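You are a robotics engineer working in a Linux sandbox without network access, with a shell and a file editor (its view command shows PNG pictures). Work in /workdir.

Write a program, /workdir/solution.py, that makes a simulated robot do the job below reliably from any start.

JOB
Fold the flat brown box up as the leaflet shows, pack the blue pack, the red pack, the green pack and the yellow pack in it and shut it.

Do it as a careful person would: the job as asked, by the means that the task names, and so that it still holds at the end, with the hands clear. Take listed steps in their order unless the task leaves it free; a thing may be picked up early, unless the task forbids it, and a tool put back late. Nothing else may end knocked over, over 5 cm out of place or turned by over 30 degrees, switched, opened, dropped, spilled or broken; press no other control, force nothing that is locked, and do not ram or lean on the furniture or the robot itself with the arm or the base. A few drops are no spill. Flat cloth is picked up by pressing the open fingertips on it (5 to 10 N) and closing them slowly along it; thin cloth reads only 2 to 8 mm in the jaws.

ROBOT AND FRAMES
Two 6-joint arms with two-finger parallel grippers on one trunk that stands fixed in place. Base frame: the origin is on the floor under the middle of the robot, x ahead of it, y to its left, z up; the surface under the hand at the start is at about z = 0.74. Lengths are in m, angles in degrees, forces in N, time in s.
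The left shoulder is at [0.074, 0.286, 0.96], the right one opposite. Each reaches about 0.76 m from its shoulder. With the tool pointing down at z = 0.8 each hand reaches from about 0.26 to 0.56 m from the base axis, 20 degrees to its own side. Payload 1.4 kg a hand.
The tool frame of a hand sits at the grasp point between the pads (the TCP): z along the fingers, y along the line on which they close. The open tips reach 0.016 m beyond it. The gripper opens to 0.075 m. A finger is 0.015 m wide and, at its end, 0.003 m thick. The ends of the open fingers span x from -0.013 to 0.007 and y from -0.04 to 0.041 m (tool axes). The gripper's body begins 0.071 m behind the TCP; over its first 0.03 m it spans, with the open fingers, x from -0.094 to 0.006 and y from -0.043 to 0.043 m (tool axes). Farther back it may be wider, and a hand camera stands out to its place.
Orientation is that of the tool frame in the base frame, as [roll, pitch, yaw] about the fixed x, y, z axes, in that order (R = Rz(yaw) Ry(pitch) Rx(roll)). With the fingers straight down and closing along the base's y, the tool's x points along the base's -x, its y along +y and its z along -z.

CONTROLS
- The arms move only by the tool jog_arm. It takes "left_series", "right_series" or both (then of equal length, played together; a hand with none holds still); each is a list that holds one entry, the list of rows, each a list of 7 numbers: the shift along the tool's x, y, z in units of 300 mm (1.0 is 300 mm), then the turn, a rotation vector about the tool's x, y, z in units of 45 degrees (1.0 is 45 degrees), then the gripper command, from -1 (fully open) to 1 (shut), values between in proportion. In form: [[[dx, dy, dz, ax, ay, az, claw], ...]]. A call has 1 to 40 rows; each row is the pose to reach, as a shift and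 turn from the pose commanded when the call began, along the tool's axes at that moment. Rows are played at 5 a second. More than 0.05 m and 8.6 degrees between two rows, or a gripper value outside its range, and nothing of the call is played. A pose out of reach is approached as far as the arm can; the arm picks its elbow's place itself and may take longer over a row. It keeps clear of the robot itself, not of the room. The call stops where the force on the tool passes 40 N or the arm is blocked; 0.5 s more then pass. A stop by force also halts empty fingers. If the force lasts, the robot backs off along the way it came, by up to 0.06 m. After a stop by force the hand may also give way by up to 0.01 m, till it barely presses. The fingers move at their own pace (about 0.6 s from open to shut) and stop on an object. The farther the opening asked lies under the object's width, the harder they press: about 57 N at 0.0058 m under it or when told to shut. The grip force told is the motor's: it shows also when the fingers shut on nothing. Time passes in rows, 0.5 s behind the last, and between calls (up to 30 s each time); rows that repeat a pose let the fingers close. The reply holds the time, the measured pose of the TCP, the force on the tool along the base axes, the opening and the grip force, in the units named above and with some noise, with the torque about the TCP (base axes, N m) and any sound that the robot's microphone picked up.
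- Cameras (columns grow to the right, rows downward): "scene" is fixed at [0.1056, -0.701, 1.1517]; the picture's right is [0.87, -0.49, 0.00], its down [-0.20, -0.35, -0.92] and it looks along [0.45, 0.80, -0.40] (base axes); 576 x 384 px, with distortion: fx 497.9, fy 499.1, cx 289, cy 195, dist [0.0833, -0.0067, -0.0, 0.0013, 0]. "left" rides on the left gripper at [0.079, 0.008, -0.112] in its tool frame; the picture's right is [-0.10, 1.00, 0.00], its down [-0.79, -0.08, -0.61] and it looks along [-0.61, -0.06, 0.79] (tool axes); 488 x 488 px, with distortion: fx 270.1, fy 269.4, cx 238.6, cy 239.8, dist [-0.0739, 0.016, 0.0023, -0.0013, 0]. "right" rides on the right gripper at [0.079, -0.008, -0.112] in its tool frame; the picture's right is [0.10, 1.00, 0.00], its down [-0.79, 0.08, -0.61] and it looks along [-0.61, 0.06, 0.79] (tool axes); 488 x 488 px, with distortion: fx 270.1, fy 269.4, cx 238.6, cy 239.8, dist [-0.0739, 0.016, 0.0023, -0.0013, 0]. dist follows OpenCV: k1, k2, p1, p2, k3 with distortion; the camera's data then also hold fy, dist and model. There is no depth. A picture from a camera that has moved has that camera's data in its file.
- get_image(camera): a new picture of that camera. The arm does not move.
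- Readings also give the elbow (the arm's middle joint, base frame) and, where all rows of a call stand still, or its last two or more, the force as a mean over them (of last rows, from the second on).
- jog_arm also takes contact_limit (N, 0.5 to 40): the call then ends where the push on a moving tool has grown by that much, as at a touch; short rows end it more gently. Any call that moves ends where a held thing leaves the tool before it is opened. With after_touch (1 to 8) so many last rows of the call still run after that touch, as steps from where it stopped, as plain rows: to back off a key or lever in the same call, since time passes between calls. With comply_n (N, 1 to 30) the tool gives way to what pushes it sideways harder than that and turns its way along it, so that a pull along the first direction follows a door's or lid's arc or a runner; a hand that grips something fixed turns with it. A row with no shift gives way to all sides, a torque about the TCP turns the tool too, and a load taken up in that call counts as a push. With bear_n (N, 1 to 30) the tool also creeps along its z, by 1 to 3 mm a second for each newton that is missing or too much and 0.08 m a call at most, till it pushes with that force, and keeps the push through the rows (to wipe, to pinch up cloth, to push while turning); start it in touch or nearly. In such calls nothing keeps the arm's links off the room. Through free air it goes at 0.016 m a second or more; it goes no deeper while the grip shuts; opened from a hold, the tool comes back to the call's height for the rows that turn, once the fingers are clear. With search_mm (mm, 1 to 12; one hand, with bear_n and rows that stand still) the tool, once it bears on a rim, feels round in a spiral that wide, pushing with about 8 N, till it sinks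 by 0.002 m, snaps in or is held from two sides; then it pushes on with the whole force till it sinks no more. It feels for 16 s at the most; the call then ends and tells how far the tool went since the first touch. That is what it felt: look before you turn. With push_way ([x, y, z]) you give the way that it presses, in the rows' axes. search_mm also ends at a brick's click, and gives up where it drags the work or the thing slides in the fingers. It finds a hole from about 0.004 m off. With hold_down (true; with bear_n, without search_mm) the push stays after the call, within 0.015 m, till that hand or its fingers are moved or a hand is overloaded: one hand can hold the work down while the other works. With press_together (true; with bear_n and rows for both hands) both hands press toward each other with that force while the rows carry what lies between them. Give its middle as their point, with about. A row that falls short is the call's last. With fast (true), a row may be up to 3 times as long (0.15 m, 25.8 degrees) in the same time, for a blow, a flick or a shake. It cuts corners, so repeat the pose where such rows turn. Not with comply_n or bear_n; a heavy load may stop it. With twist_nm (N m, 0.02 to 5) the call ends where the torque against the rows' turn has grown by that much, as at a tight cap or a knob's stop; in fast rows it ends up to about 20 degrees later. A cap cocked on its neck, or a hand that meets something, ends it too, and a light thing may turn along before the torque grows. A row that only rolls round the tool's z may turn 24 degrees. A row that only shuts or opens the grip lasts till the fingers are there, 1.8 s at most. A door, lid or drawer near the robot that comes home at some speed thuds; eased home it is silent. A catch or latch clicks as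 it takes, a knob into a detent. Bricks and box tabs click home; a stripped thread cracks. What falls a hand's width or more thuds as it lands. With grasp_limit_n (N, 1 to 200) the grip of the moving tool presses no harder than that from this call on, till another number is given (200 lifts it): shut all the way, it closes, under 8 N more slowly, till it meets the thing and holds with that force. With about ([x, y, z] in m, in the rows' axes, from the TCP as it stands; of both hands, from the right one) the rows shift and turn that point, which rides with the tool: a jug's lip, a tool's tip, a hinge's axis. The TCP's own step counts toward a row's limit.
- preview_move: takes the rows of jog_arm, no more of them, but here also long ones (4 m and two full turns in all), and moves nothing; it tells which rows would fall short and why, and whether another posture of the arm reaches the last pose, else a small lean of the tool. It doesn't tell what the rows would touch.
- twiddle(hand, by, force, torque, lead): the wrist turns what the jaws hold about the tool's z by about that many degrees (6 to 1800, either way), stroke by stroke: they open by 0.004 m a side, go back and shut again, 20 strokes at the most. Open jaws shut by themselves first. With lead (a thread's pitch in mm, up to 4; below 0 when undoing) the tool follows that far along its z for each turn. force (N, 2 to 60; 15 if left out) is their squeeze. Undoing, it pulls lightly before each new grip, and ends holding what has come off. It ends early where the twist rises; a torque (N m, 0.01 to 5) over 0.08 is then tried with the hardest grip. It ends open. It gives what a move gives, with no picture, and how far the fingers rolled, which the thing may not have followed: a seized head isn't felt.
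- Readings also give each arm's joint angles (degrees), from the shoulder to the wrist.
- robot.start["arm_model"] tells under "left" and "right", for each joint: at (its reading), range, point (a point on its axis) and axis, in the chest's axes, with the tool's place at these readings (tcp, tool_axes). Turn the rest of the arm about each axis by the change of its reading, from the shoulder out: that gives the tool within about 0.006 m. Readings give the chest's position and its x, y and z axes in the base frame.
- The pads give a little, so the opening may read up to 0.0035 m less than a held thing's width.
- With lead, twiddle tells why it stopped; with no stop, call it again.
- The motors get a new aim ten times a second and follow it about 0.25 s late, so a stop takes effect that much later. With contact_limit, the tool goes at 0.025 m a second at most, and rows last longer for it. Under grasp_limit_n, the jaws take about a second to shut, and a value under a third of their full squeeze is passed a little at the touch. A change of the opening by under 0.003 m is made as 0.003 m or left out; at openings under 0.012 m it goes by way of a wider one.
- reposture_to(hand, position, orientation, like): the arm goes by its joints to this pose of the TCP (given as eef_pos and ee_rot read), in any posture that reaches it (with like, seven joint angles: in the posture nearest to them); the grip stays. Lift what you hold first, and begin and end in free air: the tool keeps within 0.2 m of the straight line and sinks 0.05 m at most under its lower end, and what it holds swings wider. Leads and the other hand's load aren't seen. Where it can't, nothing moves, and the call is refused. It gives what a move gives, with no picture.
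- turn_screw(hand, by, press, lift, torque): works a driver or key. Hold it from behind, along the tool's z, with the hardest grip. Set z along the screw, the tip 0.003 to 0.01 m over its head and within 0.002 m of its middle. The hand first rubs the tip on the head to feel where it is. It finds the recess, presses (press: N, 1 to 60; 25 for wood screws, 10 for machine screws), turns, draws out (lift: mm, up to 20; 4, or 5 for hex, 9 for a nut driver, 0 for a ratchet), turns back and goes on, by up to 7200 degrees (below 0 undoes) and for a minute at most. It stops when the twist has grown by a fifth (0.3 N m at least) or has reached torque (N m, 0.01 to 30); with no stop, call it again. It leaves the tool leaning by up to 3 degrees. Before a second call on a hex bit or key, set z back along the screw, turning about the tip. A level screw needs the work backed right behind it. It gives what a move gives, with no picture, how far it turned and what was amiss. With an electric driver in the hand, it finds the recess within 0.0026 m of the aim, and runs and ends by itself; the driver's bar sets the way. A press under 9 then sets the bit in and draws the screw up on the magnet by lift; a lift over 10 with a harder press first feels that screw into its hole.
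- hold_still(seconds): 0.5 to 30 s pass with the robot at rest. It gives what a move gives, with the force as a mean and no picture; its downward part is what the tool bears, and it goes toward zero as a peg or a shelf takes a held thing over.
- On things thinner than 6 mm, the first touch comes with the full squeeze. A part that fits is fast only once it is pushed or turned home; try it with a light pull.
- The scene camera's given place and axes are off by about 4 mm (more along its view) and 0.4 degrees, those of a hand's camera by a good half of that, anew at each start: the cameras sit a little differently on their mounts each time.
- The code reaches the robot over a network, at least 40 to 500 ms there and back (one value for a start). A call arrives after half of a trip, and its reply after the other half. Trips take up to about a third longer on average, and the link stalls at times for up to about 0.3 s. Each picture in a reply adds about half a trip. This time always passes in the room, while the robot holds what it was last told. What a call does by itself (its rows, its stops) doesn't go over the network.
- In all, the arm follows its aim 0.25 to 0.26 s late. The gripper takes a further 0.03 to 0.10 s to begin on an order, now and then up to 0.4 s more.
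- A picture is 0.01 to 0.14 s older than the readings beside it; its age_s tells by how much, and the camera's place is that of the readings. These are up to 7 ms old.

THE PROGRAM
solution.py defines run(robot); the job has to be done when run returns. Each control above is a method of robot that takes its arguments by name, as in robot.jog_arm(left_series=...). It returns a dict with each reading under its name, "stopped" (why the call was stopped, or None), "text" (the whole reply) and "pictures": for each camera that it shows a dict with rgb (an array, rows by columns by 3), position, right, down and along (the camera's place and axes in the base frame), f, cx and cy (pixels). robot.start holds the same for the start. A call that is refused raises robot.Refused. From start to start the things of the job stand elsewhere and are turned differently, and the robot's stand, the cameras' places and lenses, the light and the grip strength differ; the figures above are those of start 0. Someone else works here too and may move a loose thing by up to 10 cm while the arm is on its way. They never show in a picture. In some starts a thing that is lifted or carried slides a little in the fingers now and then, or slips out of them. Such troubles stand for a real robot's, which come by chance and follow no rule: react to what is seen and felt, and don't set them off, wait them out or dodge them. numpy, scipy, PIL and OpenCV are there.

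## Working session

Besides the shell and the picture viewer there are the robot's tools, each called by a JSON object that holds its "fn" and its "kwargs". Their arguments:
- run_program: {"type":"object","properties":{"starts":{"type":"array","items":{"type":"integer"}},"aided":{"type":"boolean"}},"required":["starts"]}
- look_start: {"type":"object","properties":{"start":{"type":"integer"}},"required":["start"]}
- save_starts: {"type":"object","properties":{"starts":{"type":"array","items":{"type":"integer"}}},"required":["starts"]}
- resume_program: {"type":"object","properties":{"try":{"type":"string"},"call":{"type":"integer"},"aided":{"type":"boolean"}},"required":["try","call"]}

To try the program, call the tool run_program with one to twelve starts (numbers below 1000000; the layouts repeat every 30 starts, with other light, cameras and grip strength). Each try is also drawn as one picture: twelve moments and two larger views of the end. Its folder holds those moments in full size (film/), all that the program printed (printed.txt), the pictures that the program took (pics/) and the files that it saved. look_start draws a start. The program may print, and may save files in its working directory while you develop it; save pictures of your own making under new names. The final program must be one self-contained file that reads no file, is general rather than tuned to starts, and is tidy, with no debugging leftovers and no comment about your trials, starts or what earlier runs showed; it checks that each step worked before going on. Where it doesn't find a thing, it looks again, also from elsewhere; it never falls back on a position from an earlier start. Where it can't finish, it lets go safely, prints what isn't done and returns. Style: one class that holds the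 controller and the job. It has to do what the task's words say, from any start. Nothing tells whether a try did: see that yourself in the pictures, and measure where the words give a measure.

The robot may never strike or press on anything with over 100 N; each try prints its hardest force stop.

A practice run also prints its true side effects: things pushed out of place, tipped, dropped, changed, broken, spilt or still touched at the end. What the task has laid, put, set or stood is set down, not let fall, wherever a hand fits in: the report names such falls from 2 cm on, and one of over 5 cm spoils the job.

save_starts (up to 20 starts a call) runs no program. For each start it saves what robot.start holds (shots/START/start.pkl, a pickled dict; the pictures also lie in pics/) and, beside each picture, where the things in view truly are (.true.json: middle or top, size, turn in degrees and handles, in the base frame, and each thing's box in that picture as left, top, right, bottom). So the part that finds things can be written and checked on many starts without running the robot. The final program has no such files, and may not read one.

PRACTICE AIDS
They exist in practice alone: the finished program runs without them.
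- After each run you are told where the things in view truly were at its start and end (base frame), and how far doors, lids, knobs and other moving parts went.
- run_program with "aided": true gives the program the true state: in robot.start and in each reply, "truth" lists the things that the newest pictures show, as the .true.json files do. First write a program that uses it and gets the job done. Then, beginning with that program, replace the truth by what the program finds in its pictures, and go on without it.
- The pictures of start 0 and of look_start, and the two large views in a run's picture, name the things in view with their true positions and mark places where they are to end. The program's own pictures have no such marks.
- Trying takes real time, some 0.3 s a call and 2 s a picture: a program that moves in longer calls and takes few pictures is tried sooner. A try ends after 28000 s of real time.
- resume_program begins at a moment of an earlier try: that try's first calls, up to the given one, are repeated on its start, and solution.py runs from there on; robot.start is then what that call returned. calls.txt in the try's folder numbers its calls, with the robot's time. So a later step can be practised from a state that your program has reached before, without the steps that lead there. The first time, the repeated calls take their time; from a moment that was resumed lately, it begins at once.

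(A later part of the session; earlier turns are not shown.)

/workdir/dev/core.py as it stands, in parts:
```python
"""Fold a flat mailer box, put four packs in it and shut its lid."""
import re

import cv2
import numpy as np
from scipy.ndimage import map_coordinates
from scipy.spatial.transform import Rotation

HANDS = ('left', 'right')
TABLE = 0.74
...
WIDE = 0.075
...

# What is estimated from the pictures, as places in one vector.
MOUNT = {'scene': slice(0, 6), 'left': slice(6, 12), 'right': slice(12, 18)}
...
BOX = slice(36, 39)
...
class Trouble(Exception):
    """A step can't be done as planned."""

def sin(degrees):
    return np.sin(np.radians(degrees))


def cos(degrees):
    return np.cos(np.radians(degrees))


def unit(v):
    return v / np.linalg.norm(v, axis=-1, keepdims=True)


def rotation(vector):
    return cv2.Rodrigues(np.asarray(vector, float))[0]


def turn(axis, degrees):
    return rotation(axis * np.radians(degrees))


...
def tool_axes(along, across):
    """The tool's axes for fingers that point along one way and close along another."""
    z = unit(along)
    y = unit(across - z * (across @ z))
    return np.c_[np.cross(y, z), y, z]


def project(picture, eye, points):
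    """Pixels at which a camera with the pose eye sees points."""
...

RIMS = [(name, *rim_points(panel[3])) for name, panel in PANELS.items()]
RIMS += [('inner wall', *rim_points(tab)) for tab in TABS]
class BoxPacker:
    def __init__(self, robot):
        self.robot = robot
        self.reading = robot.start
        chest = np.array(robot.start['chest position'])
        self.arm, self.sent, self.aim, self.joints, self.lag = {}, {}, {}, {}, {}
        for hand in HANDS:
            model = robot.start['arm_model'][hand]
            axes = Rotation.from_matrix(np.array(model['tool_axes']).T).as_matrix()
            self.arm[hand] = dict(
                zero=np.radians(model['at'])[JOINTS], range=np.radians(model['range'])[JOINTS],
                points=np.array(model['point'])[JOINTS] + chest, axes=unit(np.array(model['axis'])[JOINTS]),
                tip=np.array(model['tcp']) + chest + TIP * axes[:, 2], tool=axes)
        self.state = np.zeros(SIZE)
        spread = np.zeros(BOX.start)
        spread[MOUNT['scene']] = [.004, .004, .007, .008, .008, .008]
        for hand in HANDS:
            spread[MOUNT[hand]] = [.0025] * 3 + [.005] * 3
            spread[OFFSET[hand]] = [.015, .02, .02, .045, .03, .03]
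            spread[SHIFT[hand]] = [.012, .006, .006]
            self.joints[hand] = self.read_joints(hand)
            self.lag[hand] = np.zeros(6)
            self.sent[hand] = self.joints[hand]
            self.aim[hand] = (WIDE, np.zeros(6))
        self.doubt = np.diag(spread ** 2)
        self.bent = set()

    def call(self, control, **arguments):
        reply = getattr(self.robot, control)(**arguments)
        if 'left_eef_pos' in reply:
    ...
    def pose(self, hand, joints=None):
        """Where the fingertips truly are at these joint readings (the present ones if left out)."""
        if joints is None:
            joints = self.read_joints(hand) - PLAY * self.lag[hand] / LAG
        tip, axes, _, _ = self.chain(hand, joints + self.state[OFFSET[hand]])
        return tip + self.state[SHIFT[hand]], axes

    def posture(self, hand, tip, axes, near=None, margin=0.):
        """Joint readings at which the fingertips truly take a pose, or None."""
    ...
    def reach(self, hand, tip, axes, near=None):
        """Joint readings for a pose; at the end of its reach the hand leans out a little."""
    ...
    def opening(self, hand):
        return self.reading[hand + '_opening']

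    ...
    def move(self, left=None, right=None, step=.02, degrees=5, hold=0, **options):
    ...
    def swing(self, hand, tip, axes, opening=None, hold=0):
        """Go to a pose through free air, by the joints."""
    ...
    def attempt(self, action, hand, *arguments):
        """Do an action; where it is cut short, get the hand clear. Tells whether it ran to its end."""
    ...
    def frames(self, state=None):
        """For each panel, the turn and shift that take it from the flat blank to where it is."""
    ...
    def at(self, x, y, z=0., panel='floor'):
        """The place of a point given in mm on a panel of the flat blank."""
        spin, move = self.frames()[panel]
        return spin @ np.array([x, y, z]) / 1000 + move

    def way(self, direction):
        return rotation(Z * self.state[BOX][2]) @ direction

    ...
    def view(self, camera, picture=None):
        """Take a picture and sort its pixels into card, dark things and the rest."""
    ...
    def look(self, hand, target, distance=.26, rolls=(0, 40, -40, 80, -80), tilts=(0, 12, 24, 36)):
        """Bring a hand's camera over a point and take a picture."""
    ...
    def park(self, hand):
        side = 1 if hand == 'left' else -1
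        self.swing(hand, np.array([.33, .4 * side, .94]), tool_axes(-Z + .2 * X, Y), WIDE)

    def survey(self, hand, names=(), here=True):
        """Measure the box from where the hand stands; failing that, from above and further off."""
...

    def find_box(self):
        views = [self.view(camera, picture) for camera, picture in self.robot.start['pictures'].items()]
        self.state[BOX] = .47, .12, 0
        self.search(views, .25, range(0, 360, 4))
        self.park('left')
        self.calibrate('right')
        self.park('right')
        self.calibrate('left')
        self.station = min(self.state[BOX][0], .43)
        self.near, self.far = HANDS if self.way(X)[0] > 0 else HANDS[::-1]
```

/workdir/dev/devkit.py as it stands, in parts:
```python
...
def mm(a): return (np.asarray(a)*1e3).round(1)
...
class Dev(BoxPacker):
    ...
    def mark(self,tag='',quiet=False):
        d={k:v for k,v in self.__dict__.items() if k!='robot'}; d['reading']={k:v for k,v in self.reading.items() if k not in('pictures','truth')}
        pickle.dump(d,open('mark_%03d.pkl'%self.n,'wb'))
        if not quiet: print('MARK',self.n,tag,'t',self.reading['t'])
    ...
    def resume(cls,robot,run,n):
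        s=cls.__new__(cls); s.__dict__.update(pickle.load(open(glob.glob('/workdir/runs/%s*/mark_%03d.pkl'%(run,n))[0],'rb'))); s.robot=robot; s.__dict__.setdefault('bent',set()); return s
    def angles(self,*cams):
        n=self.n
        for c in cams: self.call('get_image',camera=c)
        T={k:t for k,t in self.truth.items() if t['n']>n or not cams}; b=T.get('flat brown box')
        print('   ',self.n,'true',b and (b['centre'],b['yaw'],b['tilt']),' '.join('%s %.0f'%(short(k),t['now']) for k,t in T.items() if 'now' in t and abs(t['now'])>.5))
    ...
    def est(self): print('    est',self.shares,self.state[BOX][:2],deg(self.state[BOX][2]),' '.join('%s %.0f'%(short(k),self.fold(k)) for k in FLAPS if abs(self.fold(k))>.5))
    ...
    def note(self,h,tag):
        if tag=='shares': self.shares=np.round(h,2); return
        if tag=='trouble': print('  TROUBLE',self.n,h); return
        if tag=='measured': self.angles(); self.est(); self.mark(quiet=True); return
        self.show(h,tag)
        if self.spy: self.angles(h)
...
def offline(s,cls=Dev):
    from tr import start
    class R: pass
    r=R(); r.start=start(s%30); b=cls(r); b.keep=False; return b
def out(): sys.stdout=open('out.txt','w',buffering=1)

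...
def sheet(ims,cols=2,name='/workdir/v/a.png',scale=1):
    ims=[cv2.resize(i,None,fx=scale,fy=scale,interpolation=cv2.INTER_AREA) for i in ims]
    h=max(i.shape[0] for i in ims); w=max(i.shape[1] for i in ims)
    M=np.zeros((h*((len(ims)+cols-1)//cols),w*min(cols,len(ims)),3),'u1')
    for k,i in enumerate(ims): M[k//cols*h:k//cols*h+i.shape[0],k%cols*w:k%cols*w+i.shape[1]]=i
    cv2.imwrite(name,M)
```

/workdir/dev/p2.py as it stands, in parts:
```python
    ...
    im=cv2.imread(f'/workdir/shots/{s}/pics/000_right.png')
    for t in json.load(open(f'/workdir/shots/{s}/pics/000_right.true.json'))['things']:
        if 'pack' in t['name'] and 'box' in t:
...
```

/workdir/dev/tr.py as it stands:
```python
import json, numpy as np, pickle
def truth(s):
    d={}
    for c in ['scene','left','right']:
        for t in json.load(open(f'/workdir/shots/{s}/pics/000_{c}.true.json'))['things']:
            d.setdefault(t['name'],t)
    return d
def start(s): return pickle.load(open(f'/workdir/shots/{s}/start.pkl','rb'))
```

View /workdir/v/a.png

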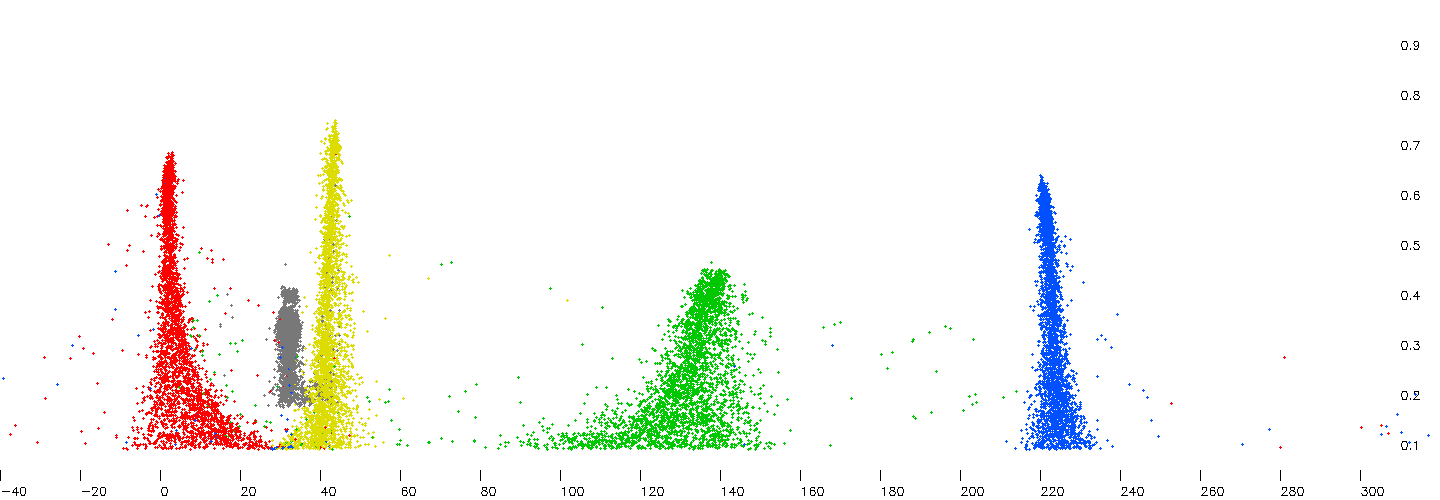

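```bash
cd /workdir && cp dev/core.py dev/core_062.py && python3 - <<'E'
s=open('dev/core.py').read()
s=s.replace('''from scipy.ndimage import map_coordinates
''','''from scipy.ndimage import map_coordinates
from scipy.optimize import least_squares
''').replace('import re\n','import re\nfrom itertools import product\n',1)
s=s.replace('''# What is estimated from the pictures''','''# name: (size in m, range of hue in degrees, place on the box's floor in mm)
PACKS = {'blue': ((.096, .031, .031), (205, 240), (30, -21)),
         'red': ((.096, .028, .028), (-15, 17), (30, 29)),
         'green': ((.042, .032, .020), (90, 170), (-55, -21)),
         'yellow': ((.042, .032, .018), (38, 58), (-55, 29))}
CORNERS = np.array(list(product((-.5, .5), (-.5, .5), (0, 1))))

# What is estimated from the pictures''')
s=s.replace('''        self.bent = set()

''','''        self.bent = set()
        self.packs = {}

''',1)
s=s.replace('''    def find_box(self):''','''    # ---------------------------------------------------------------- the packs

    def sight(self, view, name):
        """Fit a pack's shape to its colour in a picture. Tells whether it was seen."""
        def misses(guess, size):
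            corners = CORNERS * size @ rotation(Z * guess[2]).T + [*guess[:2], TABLE]
            miss = (project(view, eye, corners) @ around).max(0) - extent
            return np.where(miss > 0, np.log1p(np.abs(miss)), miss)

        (length, width, height), (low, high), _ = PACKS[name]
        eye, around = self.eye(view), np.array([cos(np.arange(0, 360, 10)), sin(np.arange(0, 360, 10))])
        hue = cv2.cvtColor(view['colour'], cv2.COLOR_RGB2HSV)[..., 0]
        vivid = np.ptp(view['colour'], axis=2) / (view['colour'].max(2) + 15)
        mask = ((hue - low) % 360 < high - low) & (vivid > .17)
        count, parts = cv2.connectedComponents(cv2.dilate(mask.astype('u1'), np.ones((5, 5), 'u1')))
        fits = []
        for part in range(1, count):
            patch = mask & (parts == part)
            pixels = np.argwhere(patch)[:, ::-1]
            ray = eye[1] @ np.r_[(pixels.mean(0) - [view['cx'], view['cy']]) / view['f'], 1]
            spot = eye[0] + ray * (TABLE + height / 2 - eye[0][2]) / min(ray[2], -.01)
            if (vivid[patch] > (.42 if name == 'yellow' else .26)).sum() < 6 or np.abs(spot - [.5, -.05, TABLE]).max() > .5:
                continue
            extent = (pixels @ around).max(0)
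            scale = 1 + np.ptp(pixels, axis=0).max() / 60
            for size, handicap in (((length, width, height), 0), ((length, height, width), .25), ((width, height, length), .3)):
                for yaw in np.radians([0, 45, 90, 135]):
                    fit = least_squares(misses, np.r_[spot[:2], yaw], args=(size,), x_scale=(.01, .01, .3), max_nfev=12)
                    fits.append((np.sqrt(np.mean(fit.fun ** 2)) / scale ** .5 + handicap, fit.x, size))
        miss, (x, y, yaw), size = min(fits, key=lambda fit: fit[0], default=(9, (0, 0, 0), None))
        self.note(miss, 'miss')
        if miss < 1.1:
            self.packs[name] = np.array([x, y, TABLE]), rotation(Z * yaw), np.array(size)
        return miss < 1.1

    def find_box(self):''')
open('dev/core.py','w').write(s)
s=open('dev/devkit.py').read()
s=s.replace("        if tag=='shares':","        if tag=='miss': self.miss=round(h,2); return\n        if tag=='shares':")
s=s.replace("s.__dict__.setdefault('bent',set());","s.__dict__.setdefault('bent',set()); s.__dict__.setdefault('packs',{});")
open('dev/devkit.py','w').write(s)
E
cat > dev/p4.py <<'E'
import sys; sys.path.insert(0,'/workdir/dev')
from devkit import *
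from tr import *
t0=time.time()
for s in range(30):
    b=offline(s); T=truth(s); line='%2d '%s
    for cam in('right','scene'):
        v=b.view(cam,b.robot.start['pictures'][cam]); line+=cam[0]+':'
        for k in PACKS:
            ok=b.sight(v,k); t=T[k+' pack']
            if ok:
                c,R,size=b.packs[k]; dy=(np.degrees(np.arctan2(R[1,0],R[0,0]))-t['yaw']+90)%180-90
                line+=' %4.2f %3.0f %3.0f%s|'%(b.miss,np.linalg.norm(c[:2]-t['centre'][:2])*1e3,dy,' ' if tuple(size)==PACKS[k][0] else '*')
            else: line+=' %4.1f   -   - |'%b.miss
    print(line)
print(time.time()-t0)
E
python3 dev/p4.py
```

```text
 0 r: 0.33  13  -2 | 0.82  12  -5 | 0.97  11 -18 | 0.56  17   9 |s: 0.23   6   0 | 0.31   7  -0 | 0.63   8  -2 | 0.31  10   2 |
 1 r: 0.46  16   5 | 0.41  28   5 |  1.3   -   - |  9.0   -   - |s: 0.83  41   5 | 0.39  39  -2 | 0.90  44 -12 | 0.37  30   6 |
 2 r: 0.39  23  -0 | 0.45  25  -1 |  1.5   -   - |  1.1   -   - |s: 0.40   8  -0 | 0.23   6   0 | 0.64   9  -6 | 0.32   7   0 |
 3 r: 0.65  18  -1 | 0.80  33  -2 | 0.88  13  -6 | 0.82  23   0 |s: 0.61  16 -14 | 0.42  28   5 |  1.2   -   - | 0.45  23  12 |
 4 r: 0.41   5   3 | 0.33   4   1 | 0.98  14  -4 | 0.31  10   2 |s: 1.04  17  14 | 0.48  25  -5 | 1.03  29 -80 | 0.48  20  20 |
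 5 r: 0.41  13  -5 | 0.53  22  -7 | 1.08  31 -15 | 0.65  31 -13 |s: 0.29   2  -0 | 0.25   4  -1 | 0.65   5  -3 | 0.36   5  -3 |
 6 r: 0.35  24  -0 | 0.48  23   1 |  1.2   -   - | 0.70  31   3 |s:  1.4   -   - | 0.43   3   1 | 0.89   2 -83 | 0.30   2  -0 |
 7 r:  1.5   -   - | 0.30   6   4 | 0.47  20   3 | 0.41  15   3 |s: 0.41   5   4 | 0.48   6   2 |  9.0   -   - | 0.39   5  -3 |
 8 r: 0.60  34   3 |  2.1   -   - | 0.94  15 -17 | 0.86   5  -2 |s: 0.44  12   4 | 0.40  11   3 | 1.03  12 -14 | 0.36  13   3 |
 9 r: 0.50  17   2 | 0.34  11   0 | 0.84  17   5 | 0.69  30  -4 |s: 0.23   4  -1 | 0.25   3  -0 |  1.1   -   - | 0.25   5  -0 |
10 r: 0.43  14  -0 | 0.88  25  -2 | 0.66  10  -4 |  9.0   -   - |s: 0.48  34   0 | 0.42  27  -1 | 0.82  39  30 | 0.35  39   6 |
11 r: 0.25  13   0 | 0.30  10   0 |  1.3   -   - |  1.3   -   - |s: 0.37  29  -7 | 0.56  27   3 | 0.74  28  10 | 0.47  19   8 |
12 r: 0.46  19  -2 | 0.69  38  -2 | 0.75  23  -0 |  1.3   -   - |s: 0.59  24  -4 | 0.29  20   4 | 0.80  21  88 | 0.45  29 -28 |
13 r: 0.41  10  -1 | 0.32  10  -2 | 0.78  14   5 | 0.28  16   0 |s: 0.26   5  -0 | 0.30   6   0 | 0.93   6  29 | 0.33   8  -1 |
14 r: 0.37  15   2 | 0.45  19   5 | 0.65  18   2 | 0.48  19   1 |s: 0.54  10  -6 | 0.30  16   1 | 0.97  14 -87 | 0.46  14   5 |
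15 r:  9.0   -   - | 0.84   9  10 | 0.87  15  -2 |  1.9   -   - |s: 0.82  53  -4 | 0.35  22  -7 | 0.76  18  37 | 0.36  18  -1 |
16 r: 0.64  11  -0 | 0.30   9   2 |  1.4   -   - | 0.60  13   2 |s: 0.59  20  11 | 0.41  14  -3 | 0.78  15  87 | 0.33  12 -18 |
17 r: 0.68  20  -2 | 0.41  15  -2 | 0.70  15   2 | 0.58  15  -1 |s: 0.27  14  -1 | 0.38  15  -2 | 0.95  18  30 | 0.42  15  -1 |
18 r: 0.37   6   2 | 0.58  13   1 | 0.75  12  -1 |  1.9   -   - |s: 0.31   3  -2 | 0.34   3   1 | 0.75   5  -1 | 0.28   3  -0 |
19 r: 0.39  12  -3 | 0.22   7  -3 |  1.1   -   - |  1.8   -   - |s: 0.47  10  16 | 0.62   9   2 | 0.77  15 -20 | 0.47 477  46 |
20 r:  1.8   -   - | 0.75  12   6 | 0.86  13   4 | 0.40  10   1 |s: 0.45  10  -1 | 0.41   9  -1 |  9.0   -   - | 0.36  10   4 |
21 r: 0.34  12   4 | 0.32  17   4 | 0.80  26   1 | 0.43  20   5 |s: 0.45   2   4 | 0.53   8  37 |  9.0   -   - | 0.31   3   3 |
22 r: 0.62  21   6 | 0.39  25   5 | 0.37  39   2 | 0.75  48   2 |s: 0.50   7  -1 | 0.31   8   1 | 0.54  13   2 | 0.29  13   3 |
23 r: 0.49  19   3 | 0.31  18   3 |  9.0   -   - |  1.2   -   - |s: 0.58  17 -29 | 0.30   6   2 |  1.3   -   - | 0.45   2  -1 |
24 r: 0.47  20  -3 | 0.44  20  -3 |  1.1   -   - | 0.54  32  -1 |s: 0.24   3   0 | 0.20   4   1 |  1.2   -   - | 0.22   3   2 |
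25 r: 0.29   5   0 | 0.29   4   0 |  1.6   -   - | 0.25   5  -0 |s: 0.64  15   7 | 0.85  29  -0 |  1.3   -   - | 0.44  10 -13 |
26 r: 0.73  61 -18 | 0.51  25  -4 | 0.57  36  -2 | 0.87  50  -5*|s: 0.52  29   6 | 0.62  18   2 |  1.4   -   - | 0.61  19  24 |
27 r: 0.69  29  12 | 0.77  34   3 |  1.2   -   - | 0.83  65   6 |s: 0.41  25  -6 | 0.73  17 -33 | 0.99  32   5 | 0.30  28  -5 |
28 r: 0.23  22  -2 | 0.57  27  -4 |  1.5   -   - |  9.0   -   - |s: 0.56   6  -0 | 0.58   6  15 | 0.88   3  20 | 0.81 410  25*|
29 r:  9.0   -   - | 0.27   3   1 | 0.65   4  -8 | 0.47   6  -3 |s: 0.44  14  -4 | 0.25  12   1 |  1.5   -   - | 0.28  10   2 |
23.196253061294556
```

```bash
cd /workdir && cat > dev/p5.py <<'E'
import sys; sys.path.insert(0,'/workdir/dev')
from devkit import *
from tr import *
ims=[]
print({tuple(truth(s)[k+' pack']['size']) for s in range(30) for k in PACKS if k+' pack' in truth(s)})
for s in (1,2,6,11,16,25,28,3,14,24):
    b=offline(s); v=b.view('right',b.robot.start['pictures']['right'])
    hue = cv2.cvtColor(v['colour'], cv2.COLOR_RGB2HSV)[..., 0]
    vivid = np.ptp(v['colour'], axis=2) / (v['colour'].max(2) + 15)
    for t in json.load(open(f'/workdir/shots/{s}/pics/000_right.true.json'))['things']:
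        if 'green' in t['name'] and 'box' in t:
            l,u,r,d=t['box']; c=((l+r)//2,(u+d)//2)
            m=((hue>90)&(hue<170)&(vivid>.17)).astype('u1')*255
            for im in (v['rgb'][...,::-1],cv2.merge([m,np.clip(vivid*600,0,255).astype('u1'),m])):
                p=cv2.getRectSubPix(np.ascontiguousarray(im),(61,61),c); p=cv2.resize(p,None,fx=4,fy=4,interpolation=0); cv2.putText(p,str(s),(2,12),0,.45,(255,255,255)); ims.append(p)
sheet(ims,6)
E
python3 dev/p5.py
```

```text
{(0.042, 0.032, 0.018), (0.096, 0.031, 0.031), (0.096, 0.028, 0.028), (0.042, 0.032, 0.02)}
```

View /workdir/v/a.png

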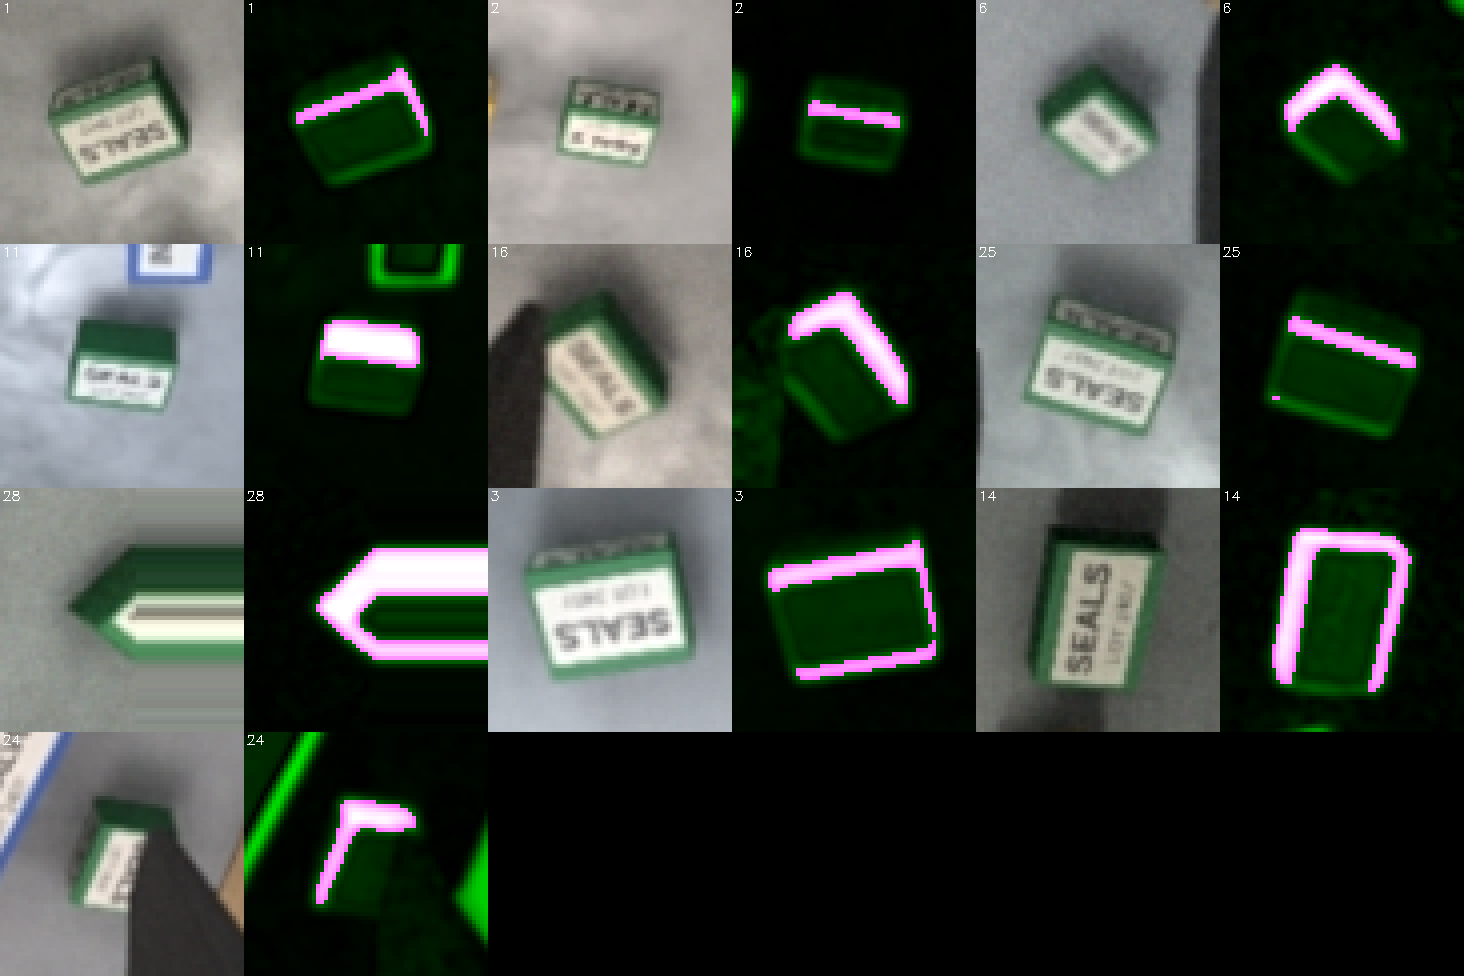

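```bash
cd /workdir && python3 - <<'E'
s=open('dev/core.py').read()
a=s.index("# name: (size in m"); b=s.index("CORNERS =")
s=s[:a]+'''# name: (size in m, range of hue in degrees, saturation at its rim and within, place in the box in mm)
PACKS = {'blue': ((.096, .031, .031), (205, 240), (.14, .25), (30, -21)),
         'red': ((.096, .028, .028), (-15, 17), (.16, .25), (30, 29)),
         'green': ((.042, .032, .020), (70, 175), (.065, .14), (-55, -21)),
         'yellow': ((.042, .032, .018), (38, 58), (.16, .36), (-55, 29))}
'''+s[b:]
s=s.replace("(length, width, height), (low, high), _ = PACKS[name]","(length, width, height), (low, high), (rim, core), _ = PACKS[name]")
s=s.replace("(view['colour'].max(2) + 15)\n        mask = ((hue - low) % 360 < high - low) & (vivid > .17)","(view['colour'].max(2) + 25)\n        mask = ((hue - low) % 360 < high - low) & (vivid > rim)")
s=s.replace("(vivid[patch] > (.42 if name == 'yellow' else .26)).sum() < 6","(vivid[patch] > core).sum() < 6")
s=s.replace('''    def find_box(self):''','''    def crowding(self, name, points):
        """How near points come to the box and to the other packs that are as tall as they are low."""
        things = [pack for other, pack in self.packs.items() if other != name]
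        things.append((self.at(0, 0), self.frames()['floor'][0], np.array([.2, .155, .05])))
        gap = .03
        for centre, spin, size in things:
            local = (points - centre) @ spin
            beyond = np.linalg.norm(np.maximum(np.abs(local[:, :2]) - size[:2] / 2, 0), axis=1)
            gap = min(gap, beyond[local[:, 2] < size[2] + .006].min(initial=1))
        return 1 - gap / .03

    def grasps(self, hand, name, square):
        """Ways to take a pack from the table, the better ones first: fingertip place, axes and width.

        Unless the grasp has to be square to the pack, the hand may take it askew or by one end.
        """
        centre, spin, size = self.packs[name]
        options = []
        for quarter, skew, lean, shift in product(range(4), (0,) if square else (0, 20, -20, 40, -40),
                                                  (0, 10, -10) if square else (0, 12, -12, 24, -24, 35, 45, 53),
                                                  (0,) if square or size[0] < .06 else (0, .033, -.033)):
            across = turn(Z, 90 * quarter + skew) @ spin[:, 1]
            width = size[1 - quarter % 2] / cos(skew) + .01 * abs(sin(skew))
            axes = turn(across, -lean) @ tool_axes(-Z, across)
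            tip = centre + spin[:, 0] * shift + axes[:, 2] * [.008, .008, 0] + Z * (.003 + .006 * abs(sin(lean)))
            if width < .05:
                cost = abs(lean) / 30 + (skew / 25) ** 2 + abs(shift) * 30 + width * 60
                options.append((cost + 4 * self.crowding(name, tip + hand_shape(width + .024) @ axes.T) ** 2, tip, axes, width))
        for _, tip, axes, width in sorted(options, key=lambda option: option[0]):
            if self.reaches(hand, tip, axes):
                yield tip, axes, width

    def reaches(self, hand, tip, axes):
        """Whether a hand can come down to a pose from above, clear of the trunk."""
        return (tip - .1 * axes[:, 2])[0] > .22 and all(
            self.posture(hand, tip + Z * lift, axes, margin=.08) is not None for lift in (0, .07))

    def route(self, hand, name):
        """A grasp and a pose to let go at: in the box for the left hand, where that reaches for the right."""
        centre, spin, size = self.packs[name]
        for tip, axes, width in self.grasps(hand, name, hand == 'left'):
            if hand == 'left':
                goals = [(self.at(*PACKS[name][3], 3), turn(Z, self.heading(axes) + flip)) for flip in (0,)]
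            else:
                goals = [(np.array([x, y, TABLE]), turn(Z, angle)) for x, y in STAGES for angle in range(0, 360, 30)]
            ends = []
            for place, swivel in goals:
                end = place + swivel @ (tip - centre), swivel @ axes
                shape = np.r_[end[0] + hand_shape(width + .024) @ end[1].T, place + PACK_RIM * (size + [.03, .05, 0]) @ (swivel @ spin).T]
                away = unit((place - self.arm[hand]['points'][0]) * [1, 1, 0])
                ends.append((4 * self.crowding(name, shape) + end[1][:, 0] @ away - place[1] * 5, end, (place, swivel @ spin, size)))
            for _, end, pack in sorted(ends, key=lambda entry: entry[0]):
                if self.reaches(hand, *end):
                    return (tip, axes), end, width, pack
        return None

    def heading(self, axes):
        return np.degrees(self.state[BOX][2] + np.pi / 2 - np.arctan2(axes[1, 1], axes[0, 1]))

    def find_box(self):''')
s=s.replace('''CORNERS = np.array(list(product((-.5, .5), (-.5, .5), (0, 1))))
''','''CORNERS = np.array(list(product((-.5, .5), (-.5, .5), (0, 1))))
PACK_RIM = np.array(list(product(np.linspace(-.5, .5, 7), (-.5, 0, .5), (0,))))
# Places on the table that both hands reach.
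STAGES = list(product((.41, .37, .45, .33), (.02, -.02, -.05)))
''')
s=s.replace('''RIMS = [(name''','''def hand_shape(opening):
    """Points on the underside of a hand, in tool axes from its fingertips."""
    fingers = [(x, side * (opening / 2 + .002 + up / 5), -up)
               for up in np.arange(0, .06, .012) for x in (.006, -.006 - up) for side in (1, -1)]
    return np.array(fingers + list(product((-.094, -.05, .006), (-.043, 0, .043), (-.08,)))
                    + list(product((.06, .1), (-.02, .02), (-.115, -.14))))


RIMS = [(name''',1)
open('dev/core.py','w').write(s)
E
python3 dev/p4.py | cut -c1-75
cat > dev/p6.py <<'E'
import sys; sys.path.insert(0,'/workdir/dev')
from devkit import *
from tr import *
t0=time.time()
for s in range(30):
    b=offline(s); T=truth(s); line='%2d '%s; b.state[BOX]=.42,.19,0
    for k in PACKS:
        t=T[k+' pack']; b.packs[k]=np.r_[t['centre'][:2],TABLE],turn(Z,t['yaw']),np.array(PACKS[k][0])
    for k in PACKS:
        c,R,size=b.packs[k]
        if b.route('left',k): line+=' %-30s|'%'L'
        else:
            r=b.route('right',k)
            if r is None: line+=' %-30s|'%'NONE'
            else:
                (tip,ax),end,w,pack=r
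                line+=' l%3.0f w%2.0f s%3.0f >%.2f %5.2f %3.0f %s|'%(np.degrees(np.arcsin(-ax[2,0])),w*1e3,(tip-c)@R[:,0]*1e3,*pack[0][:2],np.degrees(np.arctan2(pack[1][1,0],pack[1][0,0]))%180,(b.packs.__setitem__(k,pack),'ok' if b.route('left',k) else 'XX')[1])
        del b.packs[k]
    print(line)
print(time.time()-t0)
E
python3 dev/p6.py
```

```text
 0 r: 0.29  12  -3 | 0.81  11  -5 | 0.41  11  -7 | 0.57  17   9 |s: 0.22   
 1 r: 0.46  16   5 | 0.40  28   5 | 0.55  19   4 |  9.0   -   - |s: 0.82  4
 2 r: 0.38  23  -0 | 0.45  25  -1 | 0.89  33   8 |  1.1   -   - |s: 0.33   
 3 r: 0.62  18  -1 | 0.80  33  -2 | 0.39  14  -0 | 0.82  23   0 |s: 0.45  2
 4 r: 0.39   5   3 | 0.33   4   1 | 0.45  12   4 | 0.31  10   2 |s: 1.02  1
 5 r: 0.33  14  -4 | 0.54  22  -6 | 0.42  33  -5 | 0.63  31 -12 |s: 0.36   
 6 r: 0.32  24  -0 | 0.49  23   2 | 0.59  36   1 | 0.70  31   3 |s:  1.4   
 7 r:  1.5   -   - | 0.28   6   4 | 0.55  20   2 | 0.41  15   3 |s: 0.41   
 8 r: 0.63  35   3 |  2.1   -   - | 0.41  15  -3 | 0.84   5  -2 |s: 0.41  1
 9 r: 0.46  17   2 | 0.34  11   0 | 0.43  19  -1 | 0.70  30  -4 |s: 0.23   
10 r: 0.36  14   0 | 0.88  25  -2 | 0.41  10   0 |  9.0   -   - |s: 0.32  3
11 r: 0.32  13  -0 | 0.30  10   0 | 0.38  17   1 |  1.3   -   - |s: 0.28  2
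12 r: 0.54  19  -2 | 0.70  37  -2 | 0.36  24  -1 |  1.3   -   - |s: 0.56  2
13 r: 0.37  10  -1 | 0.34  10  -2 | 0.33  14   1 | 0.27  16   0 |s: 0.27   
14 r: 0.40  15   2 | 0.48  19   5 | 0.37  18   2 | 0.48  19   1 |s: 0.51  1
15 r:  9.0   -   - | 0.84   9  11 | 0.40  15  -4 |  1.9   -   - |s: 0.80  4
16 r: 0.57  12   1 | 0.30   9   2 | 1.10   8  -0 | 0.61  13   1 |s: 0.54  2
17 r: 0.84  20  -2 | 0.42  15  -2 | 0.28  14  -1 | 0.57  15  -1 |s: 0.30  1
18 r: 0.36   6   2 | 0.58  13   1 | 0.34  13   1 |  1.9   -   - |s: 0.26   
19 r: 0.37  12  -3 | 0.20   7  -3 | 0.59  10   0 |  1.8   -   - |s: 0.41  1
20 r:  1.7   -   - | 0.73  12   6 | 0.36  13  -2 | 0.39  10   1 |s: 0.35  1
21 r: 0.34  12   4 | 0.33  17   4 | 0.31  27   4 | 0.42  20   5 |s: 0.45   
22 r: 0.64  21   6 | 0.38  25   5 | 0.83  39   3 | 0.74  48   2 |s: 0.51   
23 r: 0.45  19   3 | 0.30  18   3 |  9.0   -   - |  1.2   -   - |s: 0.47  1
24 r: 0.41  20  -3 | 0.43  20  -3 | 0.86  20   1 | 0.53  32  -1 |s: 0.23   
25 r: 0.32   5   0 | 0.29   4   0 | 0.59   2  -4 | 0.25   5  -0 |s: 0.65  1
26 r: 0.82  64 -13 | 0.51  25  -4 | 0.70  37  -4 | 0.87  50  -5*|s: 0.47  2
27 r: 0.68  29  12 | 0.77  34   3 | 0.63  47   2 | 0.83  65   6 |s: 0.31  2
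28 r: 0.23  22  -2 | 0.57  27  -4 |  1.4   -   - |  9.0   -   - |s: 0.44   
29 r:  9.0   -   - | 0.26   3   1 | 0.31   4  -4 | 0.47   6  -3 |s: 0.44  1
22.464202642440796
 0  l -0 w31 s  0 >0.41  0.02  24 ok| l -0 w28 s  0 >0.41 -0.02  31 ok| l 45 w32 s  6 >0.33  0.02  54 ok| l 53 w48 s  2 >0.33  0.02 165 ok|
 1  l -0 w31 s  0 >0.41  0.02  20 ok| l -0 w28 s  0 >0.41  0.02  16 ok| l -0 w32 s  0 >0.41  0.02  23 ok| l 35 w32 s -5 >0.45  0.02  35 ok|
 2  l -0 w31 s  0 >0.41  0.02  14 ok| l -0 w28 s  0 >0.41  0.02   7 ok| l-12 w32 s -2 >0.33  0.02  20 ok| l -0 w32 s  0 >0.33  0.02  74 ok|
 3  l -0 w31 s  0 >0.41  0.02  18 ok| l 45 w28 s  6 >0.45  0.02 179 ok| l -0 w32 s  0 >0.33  0.02  75 ok| l 12 w32 s -2 >0.33  0.02  48 ok|
 4  l -0 w31 s  0 >0.33 -0.02  56 ok| l 24 w28 s -3 >0.45  0.02   3 ok| l 35 w32 s  5 >0.33  0.02  59 ok| l -0 w32 s  0 >0.41  0.02  33 ok|
 5  l -0 w31 s  0 >0.41  0.02  10 ok| l -0 w28 s  0 >0.41  0.02  12 ok| l 24 w32 s  3 >0.45  0.02  33 ok| l 24 w32 s -3 >0.45  0.02  40 ok|
 6  L                             | l -0 w28 s  0 >0.37 -0.02  32 ok| l 12 w32 s  2 >0.33  0.02  49 ok| l -0 w32 s  0 >0.41  0.02  25 ok|
 7  l -0 w31 s  0 >0.45 -0.02 108 ok| L                             | l -0 w32 s  0 >0.41  0.02  22 ok| l -0 w32 s  0 >0.41  0.02  25 ok|
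 8  l 53 w36 s  6 >0.33 -0.02  73 ok| l 12 w28 s  2 >0.45 -0.02  31 ok| l -0 w32 s  0 >0.41  0.02  20 ok| l -0 w32 s  0 >0.33  0.02  70 ok|
 9  l-12 w31 s -2 >0.33 -0.02  33 ok| l -0 w28 s  0 >0.41 -0.02  30 ok| l -0 w42 s  0 >0.33  0.02 160 ok| l 53 w48 s  5 >0.45  0.02  78 ok|
10  l -0 w31 s  0 >0.33 -0.02  56 ok| l 53 w43 s  5 >0.41 -0.02  76 ok| L                             | l-12 w32 s -2 >0.33  0.02  17 ok|
11  l -0 w31 s  0 >0.41  0.02   5 ok| l -0 w28 s  0 >0.41  0.02  10 ok| l 24 w42 s -0 >0.33  0.02 146 ok| l 24 w32 s  3 >0.33  0.02  48 ok|
12  l -0 w31 s  0 >0.41  0.02  12 ok| l 24 w28 s  3 >0.45  0.02   8 ok| l -0 w32 s  0 >0.41  0.02   7 ok| l 24 w32 s -3 >0.41  0.02  41 ok|
13  l -0 w31 s  0 >0.41  0.02  13 ok| l -0 w28 s  0 >0.41  0.02  22 ok| l 35 w32 s  5 >0.37  0.02  47 ok| l 53 w42 s  0 >0.37  0.02 136 ok|
14  l -0 w31 s  0 >0.41 -0.02  29 ok| l -0 w28 s  0 >0.41  0.02  21 ok| L                             | l -0 w32 s  0 >0.41  0.02  22 ok|
15  l -0 w31 s  0 >0.41  0.02  99 ok| l -0 w28 s  0 >0.41  0.02  93 ok| l 12 w32 s  2 >0.41  0.02  47 ok| L                             |
16  l 12 w31 s -2 >0.45  0.02  21 ok| l -0 w28 s  0 >0.41 -0.02  35 ok| l -0 w32 s  0 >0.41  0.02  30 ok| l 35 w32 s  5 >0.45  0.02  34 ok|
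17  l 45 w36 s  5 >0.45  0.02  15 ok| l -0 w28 s  0 >0.41  0.02  19 ok| l -0 w32 s  0 >0.41  0.02   7 ok| L                             |
18  l -0 w31 s  0 >0.33 -0.02  71 ok| l 35 w28 s -5 >0.33 -0.05  95 ok| L                             | l -0 w32 s  0 >0.33  0.02  72 ok|
19  l -0 w31 s  0 >0.41  0.02  23 ok| l -0 w28 s  0 >0.41  0.02   8 ok| l 12 w32 s  2 >0.33  0.02  55 ok| l 12 w32 s  2 >0.45  0.02  30 ok|
20  l 53 w47 s -5 >0.33  0.02  78 ok| L                             | l -0 w32 s  0 >0.41  0.02  19 ok| l -0 w32 s  0 >0.41  0.02   8 ok|
21  L                             | L                             | L                             | L                             |
22  L                             | l -0 w28 s  0 >0.41  0.02  24 ok| l 24 w32 s -3 >0.41  0.02  43 ok| l 35 w32 s -5 >0.45  0.02  38 ok|
23  l -0 w31 s  0 >0.41  0.02  17 ok| l -0 w28 s  0 >0.41  0.02   9 ok| l 35 w42 s  0 >0.45  0.02 120 ok| l 24 w32 s  3 >0.45  0.02  38 ok|
24  l -0 w31 s  0 >0.41  0.02  21 ok| l -0 w28 s  0 >0.41 -0.02  31 ok| l -0 w32 s  0 >0.41  0.02  28 ok| l 12 w32 s  2 >0.37  0.02  46 ok|
25  L                             | l -0 w28 s  0 >0.41  0.02   6 ok| l -0 w32 s  0 >0.33  0.02  75 ok| l 24 w32 s -3 >0.33  0.02  52 ok|
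26  NONE                          | L                             | l 24 w32 s -3 >0.45  0.02  37 ok| l 53 w42 s  0 >0.37  0.02 135 ok|
27  L                             | l -0 w28 s  0 >0.41  0.02  16 ok| l 35 w42 s  0 >0.41  0.02 131 ok| l 53 w42 s -0 >0.33  0.02 142 ok|
28  l -0 w31 s  0 >0.41  0.02  16 ok| l -0 w28 s  0 >0.41  0.02  28 ok| L                             | l 35 w32 s -5 >0.33  0.02  55 ok|
29  l 12 w31 s  2 >0.45  0.02  10 ok| l -0 w28 s  0 >0.41  0.02  27 ok| l 35 w32 s -5 >0.33  0.02  59 ok| l-24 w32 s  3 >0.33  0.02 170 ok|
40.20921182632446
```

```bash
cd /workdir && python3 - <<'E'
s=open('dev/core.py').read()
a=s.index("    def route(self, hand, name):"); b=s.index("    def find_box(self):")
s=s[:a]+'''    def route(self, hand, name):
        """How a hand can carry a pack: the left into the box, the right to where the left reaches it.

        Gives the poses along the way, the width that is gripped and the pack's new pose; or None.
        """
        centre, spin, size = self.packs[name]
        for tip, axes, width in self.grasps(hand, name, hand == 'left'):
            if hand == 'left':
                across = self.way(Y)
                goals = [(self.at(*PACKS[name][3], 3),
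                          np.degrees(np.arctan2(np.cross(axes[:, 1], across)[2], axes[:, 1] @ across)))]
            else:
                goals = [(np.array([x, y, TABLE]), angle) for x, y in STAGES for angle in range(-180, 181, 30)]
            costs = []
            for place, angle in goals:
                swivel = turn(Z, angle)
                shape = np.r_[tip - centre + hand_shape(width + .024) @ axes.T, PACK_RIM * (size + [.03, .05, 0]) @ spin.T]
                away = unit((place - self.arm[hand]['points'][0]) * [1, 1, 0])
                costs.append(4 * self.crowding(name, place + shape @ swivel.T) + away @ swivel @ axes[:, 0] / 2
                             + abs(angle) / 200 - place[1] * 5 + abs(place[0] - .41) * 3)
            for place, angle in [goals[i] for i in np.argsort(costs)[:60]]:
                ways = [(centre + (place - centre) * part + turn(Z, angle * part) @ (tip - centre),
                         turn(Z, angle * part) @ axes) for part in np.linspace(0, 1, 7)]
                if all(self.reaches(hand, *way) for way in ways[:0:-1]):
                    return ways, width, (place, turn(Z, angle) @ spin, size)
        return None

    def make_room(self, hand):
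        other = HANDS[hand == 'left']
        if abs(self.pose(other)[0][1]) < .33:
            self.park(other)

    def find_pack(self, name):
        """Look for a pack where it last was, then all over the table."""
        spots = [self.packs.pop(name)[0][:2]] if name in self.packs else []
        for x, y in spots + [(.45, -.17), self.at(0, 0)[:2], (.62, -.12), (.45, 0), (.35, -.3), (.6, -.33), (.34, -.08), None]:
            hand = 'left' if y > .05 else 'right'
            self.make_room(hand)
            view = self.look(hand, np.array([x, y, TABLE]), .3)
            for other in PACKS:
                if other not in self.stowed:
                    self.sight(view, other)
            if name in self.packs:
                return
        if not self.sight(self.view('scene'), name):
            raise Trouble('the %s pack is not to be seen' % name)

    def carry(self, hand, name):
        """Take a pack, carry it low and set it down."""
        self.make_room(hand)
        if hand == 'left':
            self.survey(hand, here=False)
        for _ in range(3):
            ways, width, goal = self.route(hand, name) or give_up('the %s pack is out of reach' % name)
            tip, axes = self.pose(hand)
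            if np.linalg.norm(ways[0][0] + Z * .07 - tip) < .03 and np.linalg.norm(ways[0][1] - axes) < .5:
                break
            self.swing(hand, ways[0][0] + Z * .075, ways[0][1], WIDE, hold=2)
            if not self.sight(self.view(hand), name):
                raise Trouble('the %s pack is not where it was' % name)
            self.note(name, 'pack')
        (tip, axes), lift = ways[0], Z * (.06 if hand == 'left' else .042)
        self.move(**{hand: [(tip + Z * .055, axes, width + .024), (tip + Z * .012,), (tip + Z * .004,), (tip,)]},
                  step=.012, hold=1, grasp_limit_n=12)
        self.note(hand, 'down')
        self.move(**{hand: (None, None, 0)}, hold=8)
        self.note(hand, 'gripped')
        if self.opening(hand) < .012:
            raise Trouble('the %s pack was missed' % name)
        end = ways[-1][0] - Z * .001
        self.move(**{hand: [(tip + lift,)] + [(place + lift, tool) for place, tool in ways[1:]] + [(None,)]},
                  step=.025, degrees=8, carrying=True)
        self.note(hand, 'carried')
        self.packs[name] = goal
        self.move(**{hand: [(end + Z * .012,), (end + Z * .004,), (end,)]}, step=.012, hold=1, carrying=True)
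        self.note(hand, 'set')
        loose = self.opening(hand) + .012
        self.move(**{hand: [(None, None, loose), (None,), (None,), (end + Z * .085,), (None, None, WIDE)]}, hold=3)
        if not self.sight(self.view(hand), name):
            raise Trouble('the %s pack is not where it was put' % name)
        self.note(name, 'pack')

    def lies_inside(self, name, slack):
        """Whether a pack lies clear of the box's walls, and within slack of its own place."""
        centre, spin, size = self.packs[name]
        floor, origin = self.frames()['floor']
        corners = (centre + CORNERS * size @ spin.T - origin) @ floor
        return (np.all(np.abs(corners[:, :2] - [0, .004]) < [.088, .064])
                and np.linalg.norm(centre - self.at(*PACKS[name][3])) + .04 * abs(spin[:, 0] @ floor[:, 1]) * (size[0] > .06) < slack)

    def stow(self, name):
        """Put a pack in the box."""
        sure = name in self.packs
        for tries in range(9):
            if not sure:
                self.find_pack(name)
            if self.lies_inside(name, .018 if tries < 5 else 1):
                self.stowed.add(name)
                return
            sure = self.attempt(self.carry, 'left' if self.route('left', name) else 'right', name)
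        raise Trouble('the %s pack is not in the box' % name)

'''+s[b:]
s=s.replace(", (.34, -.08), None]:",", (.34, -.08)]:")
s=s.replace('''def sin(degrees):''','''def give_up(reason):
    raise Trouble(reason)


def sin(degrees):''')
s=s.replace("        self.packs = {}\n","        self.packs, self.stowed = {}, set()\n")
s=s.replace("np.array([.33, .4 * side, .94])","np.array([.33, .4 * side, .98])")
open('dev/core.py','w').write(s)
s=open('dev/devkit.py').read()
s=s.replace("        if tag=='shares':","""        if tag=='pack':
            c,R,size=self.packs[h]; t=self.truth.get(h+' pack'); print('   ',self.n,h,'miss',self.miss,c[:2],round(np.degrees(np.arctan2(R[1,0],R[0,0]))%180),size[2],t and ('true',t['centre'],t['yaw']%180,t['tilt'],'err',mm(c[:2]-t['centre'][:2]))); return
        if tag=='shares':""")
s=s.replace("s.__dict__.setdefault('packs',{});","s.__dict__.setdefault('packs',{}); s.__dict__.setdefault('stowed',set());")
open('dev/devkit.py','w').write(s)
s=open('dev/p6.py').read()
s=s.replace("(tip,ax),end,w,pack=r","ways,w,pack=r; tip,ax=ways[0]")
open('dev/p6.py','w').write(s)
E
python3 dev/p6.py | grep -n -e NONE -e XX -e '^[0-9]*\.'
cat > solution.py <<'E'
import sys; sys.path.insert(0,'/workdir/dev')
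from devkit import *
def run(robot):
    out(); b=Dev.resume(robot,'060_start14',349); b.spy=False
    for k in PACKS:
        b.stow(k); b.mark(k)
    b.angles('left','scene'); b.est()
E
```

```text
27:26  NONE                          | L                             | l 24 w32 s -3 >0.41  0.02   7 ok| l 53 w42 s  0 >0.41  0.02  75 ok|
31:45.73008847236633
```

{"fn": "resume_program", "kwargs": {"try": "060_start14", "call": 349, "aided": true}}

```text
start 14: the program ran to its end; ended at 859 s after 90 calls; force stops 0; side effects: none; picture: runs/063_start14/film.png
truly, at the start (base frame, m): flat brown box middle [0.405, 0.094, 0.741], turned -2.0 degrees; blue pack middle [0.277, -0.298, 0.755], turned -61.0 degrees; flat brown box inside top [0.405, 0.095, 0.743], turned -2.0 degrees; red pack middle [0.456, -0.223, 0.754], turned 81.0 degrees; green pack middle [0.317, -0.181, 0.75], turned 179.0 degrees; yellow pack middle [0.385, -0.183, 0.749], turned 22.0 degrees; flat brown box left side middle [0.285, 0.097, 0.741], turned to 0.0 degrees (shut 90.0, open 0.0); flat brown box left front ear middle [0.282, -0.002, 0.741], turned to -0.0 degrees (shut 90.0, open 0.0); flat brown box left back ear middle [0.289, 0.194, 0.741], turned to 0.0 degrees (shut 90.0, open 0.0); flat brown box front wall middle [0.402, -0.003, 0.741], turned to -0.0 degrees (shut 90.0, open 0.0); flat brown box wall top middle [0.401, -0.029, 0.741], turned to -0.0 degrees (shut 90.0, open 0.0); flat brown box inner wall middle [0.4, -0.054, 0.741], turned to 0.0 degrees (shut 90.0, open 0.0); flat brown box back wall middle [0.408, 0.19, 0.741], turned to -0.0 degrees (shut 90.0, open 0.0); flat brown box left lid wing middle [0.302, 0.288, 0.741], turned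 to 0.0 degrees (shut 90.0, open 0.0); flat brown box right side middle [0.524, 0.09, 0.741], turned to 0.0 degrees (shut 90.0, open 0.0); flat brown box right front ear middle [0.52, -0.009, 0.741], turned to -0.0 degrees (shut 90.0, open 0.0)
truly, at the end (base frame, m): flat brown box middle [0.422, 0.183, 0.741], turned -5.0 degrees; blue pack middle [0.449, 0.161, 0.758], turned -5.0 degrees; flat brown box inside top [0.422, 0.185, 0.743], turned -5.0 degrees; red pack middle [0.453, 0.21, 0.757], turned 176.0 degrees; green pack middle [0.367, 0.17, 0.753], turned -5.0 degrees; yellow pack middle [0.37, 0.218, 0.752], turned -5.0 degrees; flat brown box left back ear middle [0.356, 0.26, 0.764], turned to 89.3 degrees (shut 90.0, open 0.0); flat brown box left side middle [0.325, 0.191, 0.764], turned to 88.9 degrees (shut 90.0, open 0.0); flat brown box back wall middle [0.429, 0.274, 0.756], turned to 41.1 degrees (shut 90.0, open 0.0); flat brown box left lid wing middle [0.345, 0.341, 0.831], turned to 100.2 degrees (shut 90.0, open 0.0); flat brown box wall top middle [0.416, 0.112, 0.787], turned to 85.9 degrees (shut 90.0, open 0.0); flat brown box left front ear middle [0.348, 0.118, 0.765], turned to 89.6 degrees (shut 90.0, open 0.0); flat brown box inner wall middle [0.416, 0.116, 0.765], turned to 93.1 degrees (shut 90.0, open 0.0); flat brown box lid middle [0.435, 0.342, 0.817], turned to 0.3 degrees (shut 90.0, open 0.0); flat brown box front wall middle [0.415, 0.109, 0.764], turned to 89.3 degrees (shut 90.0, open 0.0); flat brown box right back ear middle [0.499, 0.248, 0.764], turned to 89.6 degrees (shut 90.0, open 0.0)
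truly, parts that move: flat brown box left side turns from 90 (shut) to 0 (open) degrees: 0 at the start, 0 to 88.9 on the way, 88.9 at the end; flat brown box left front ear turns from 90 (shut) to 0 (open) degrees: -0 at the start, -0 to 89.6 on the way, 89.6 at the end; flat brown box left back ear turns from 90 (shut) to 0 (open) degrees: 0 at the start, 0 to 89.3 on the way, 89.3 at the end; flat brown box front wall turns from 90 (shut) to 0 (open) degrees: -0 at the start, -0 to 89.3 on the way, 89.3 at the end; flat brown box wall top turns from 90 (shut) to 0 (open) degrees: -0 at the start, -0 to 85.9 on the way, 85.9 at the end; flat brown box inner wall turns from 90 (shut) to 0 (open) degrees: 0 at the start, 0 to 93.1 on the way, 93.1 at the end; flat brown box back wall turns from 90 (shut) to 0 (open) degrees: -0 at the start, -0 to 41.1 on the way, 41.1 at the end; flat brown box left lid wing turns from 90 (shut) to 0 (open) degrees: 0 at the start, 0 to 100.2 on the way, 100.2 at the end
```

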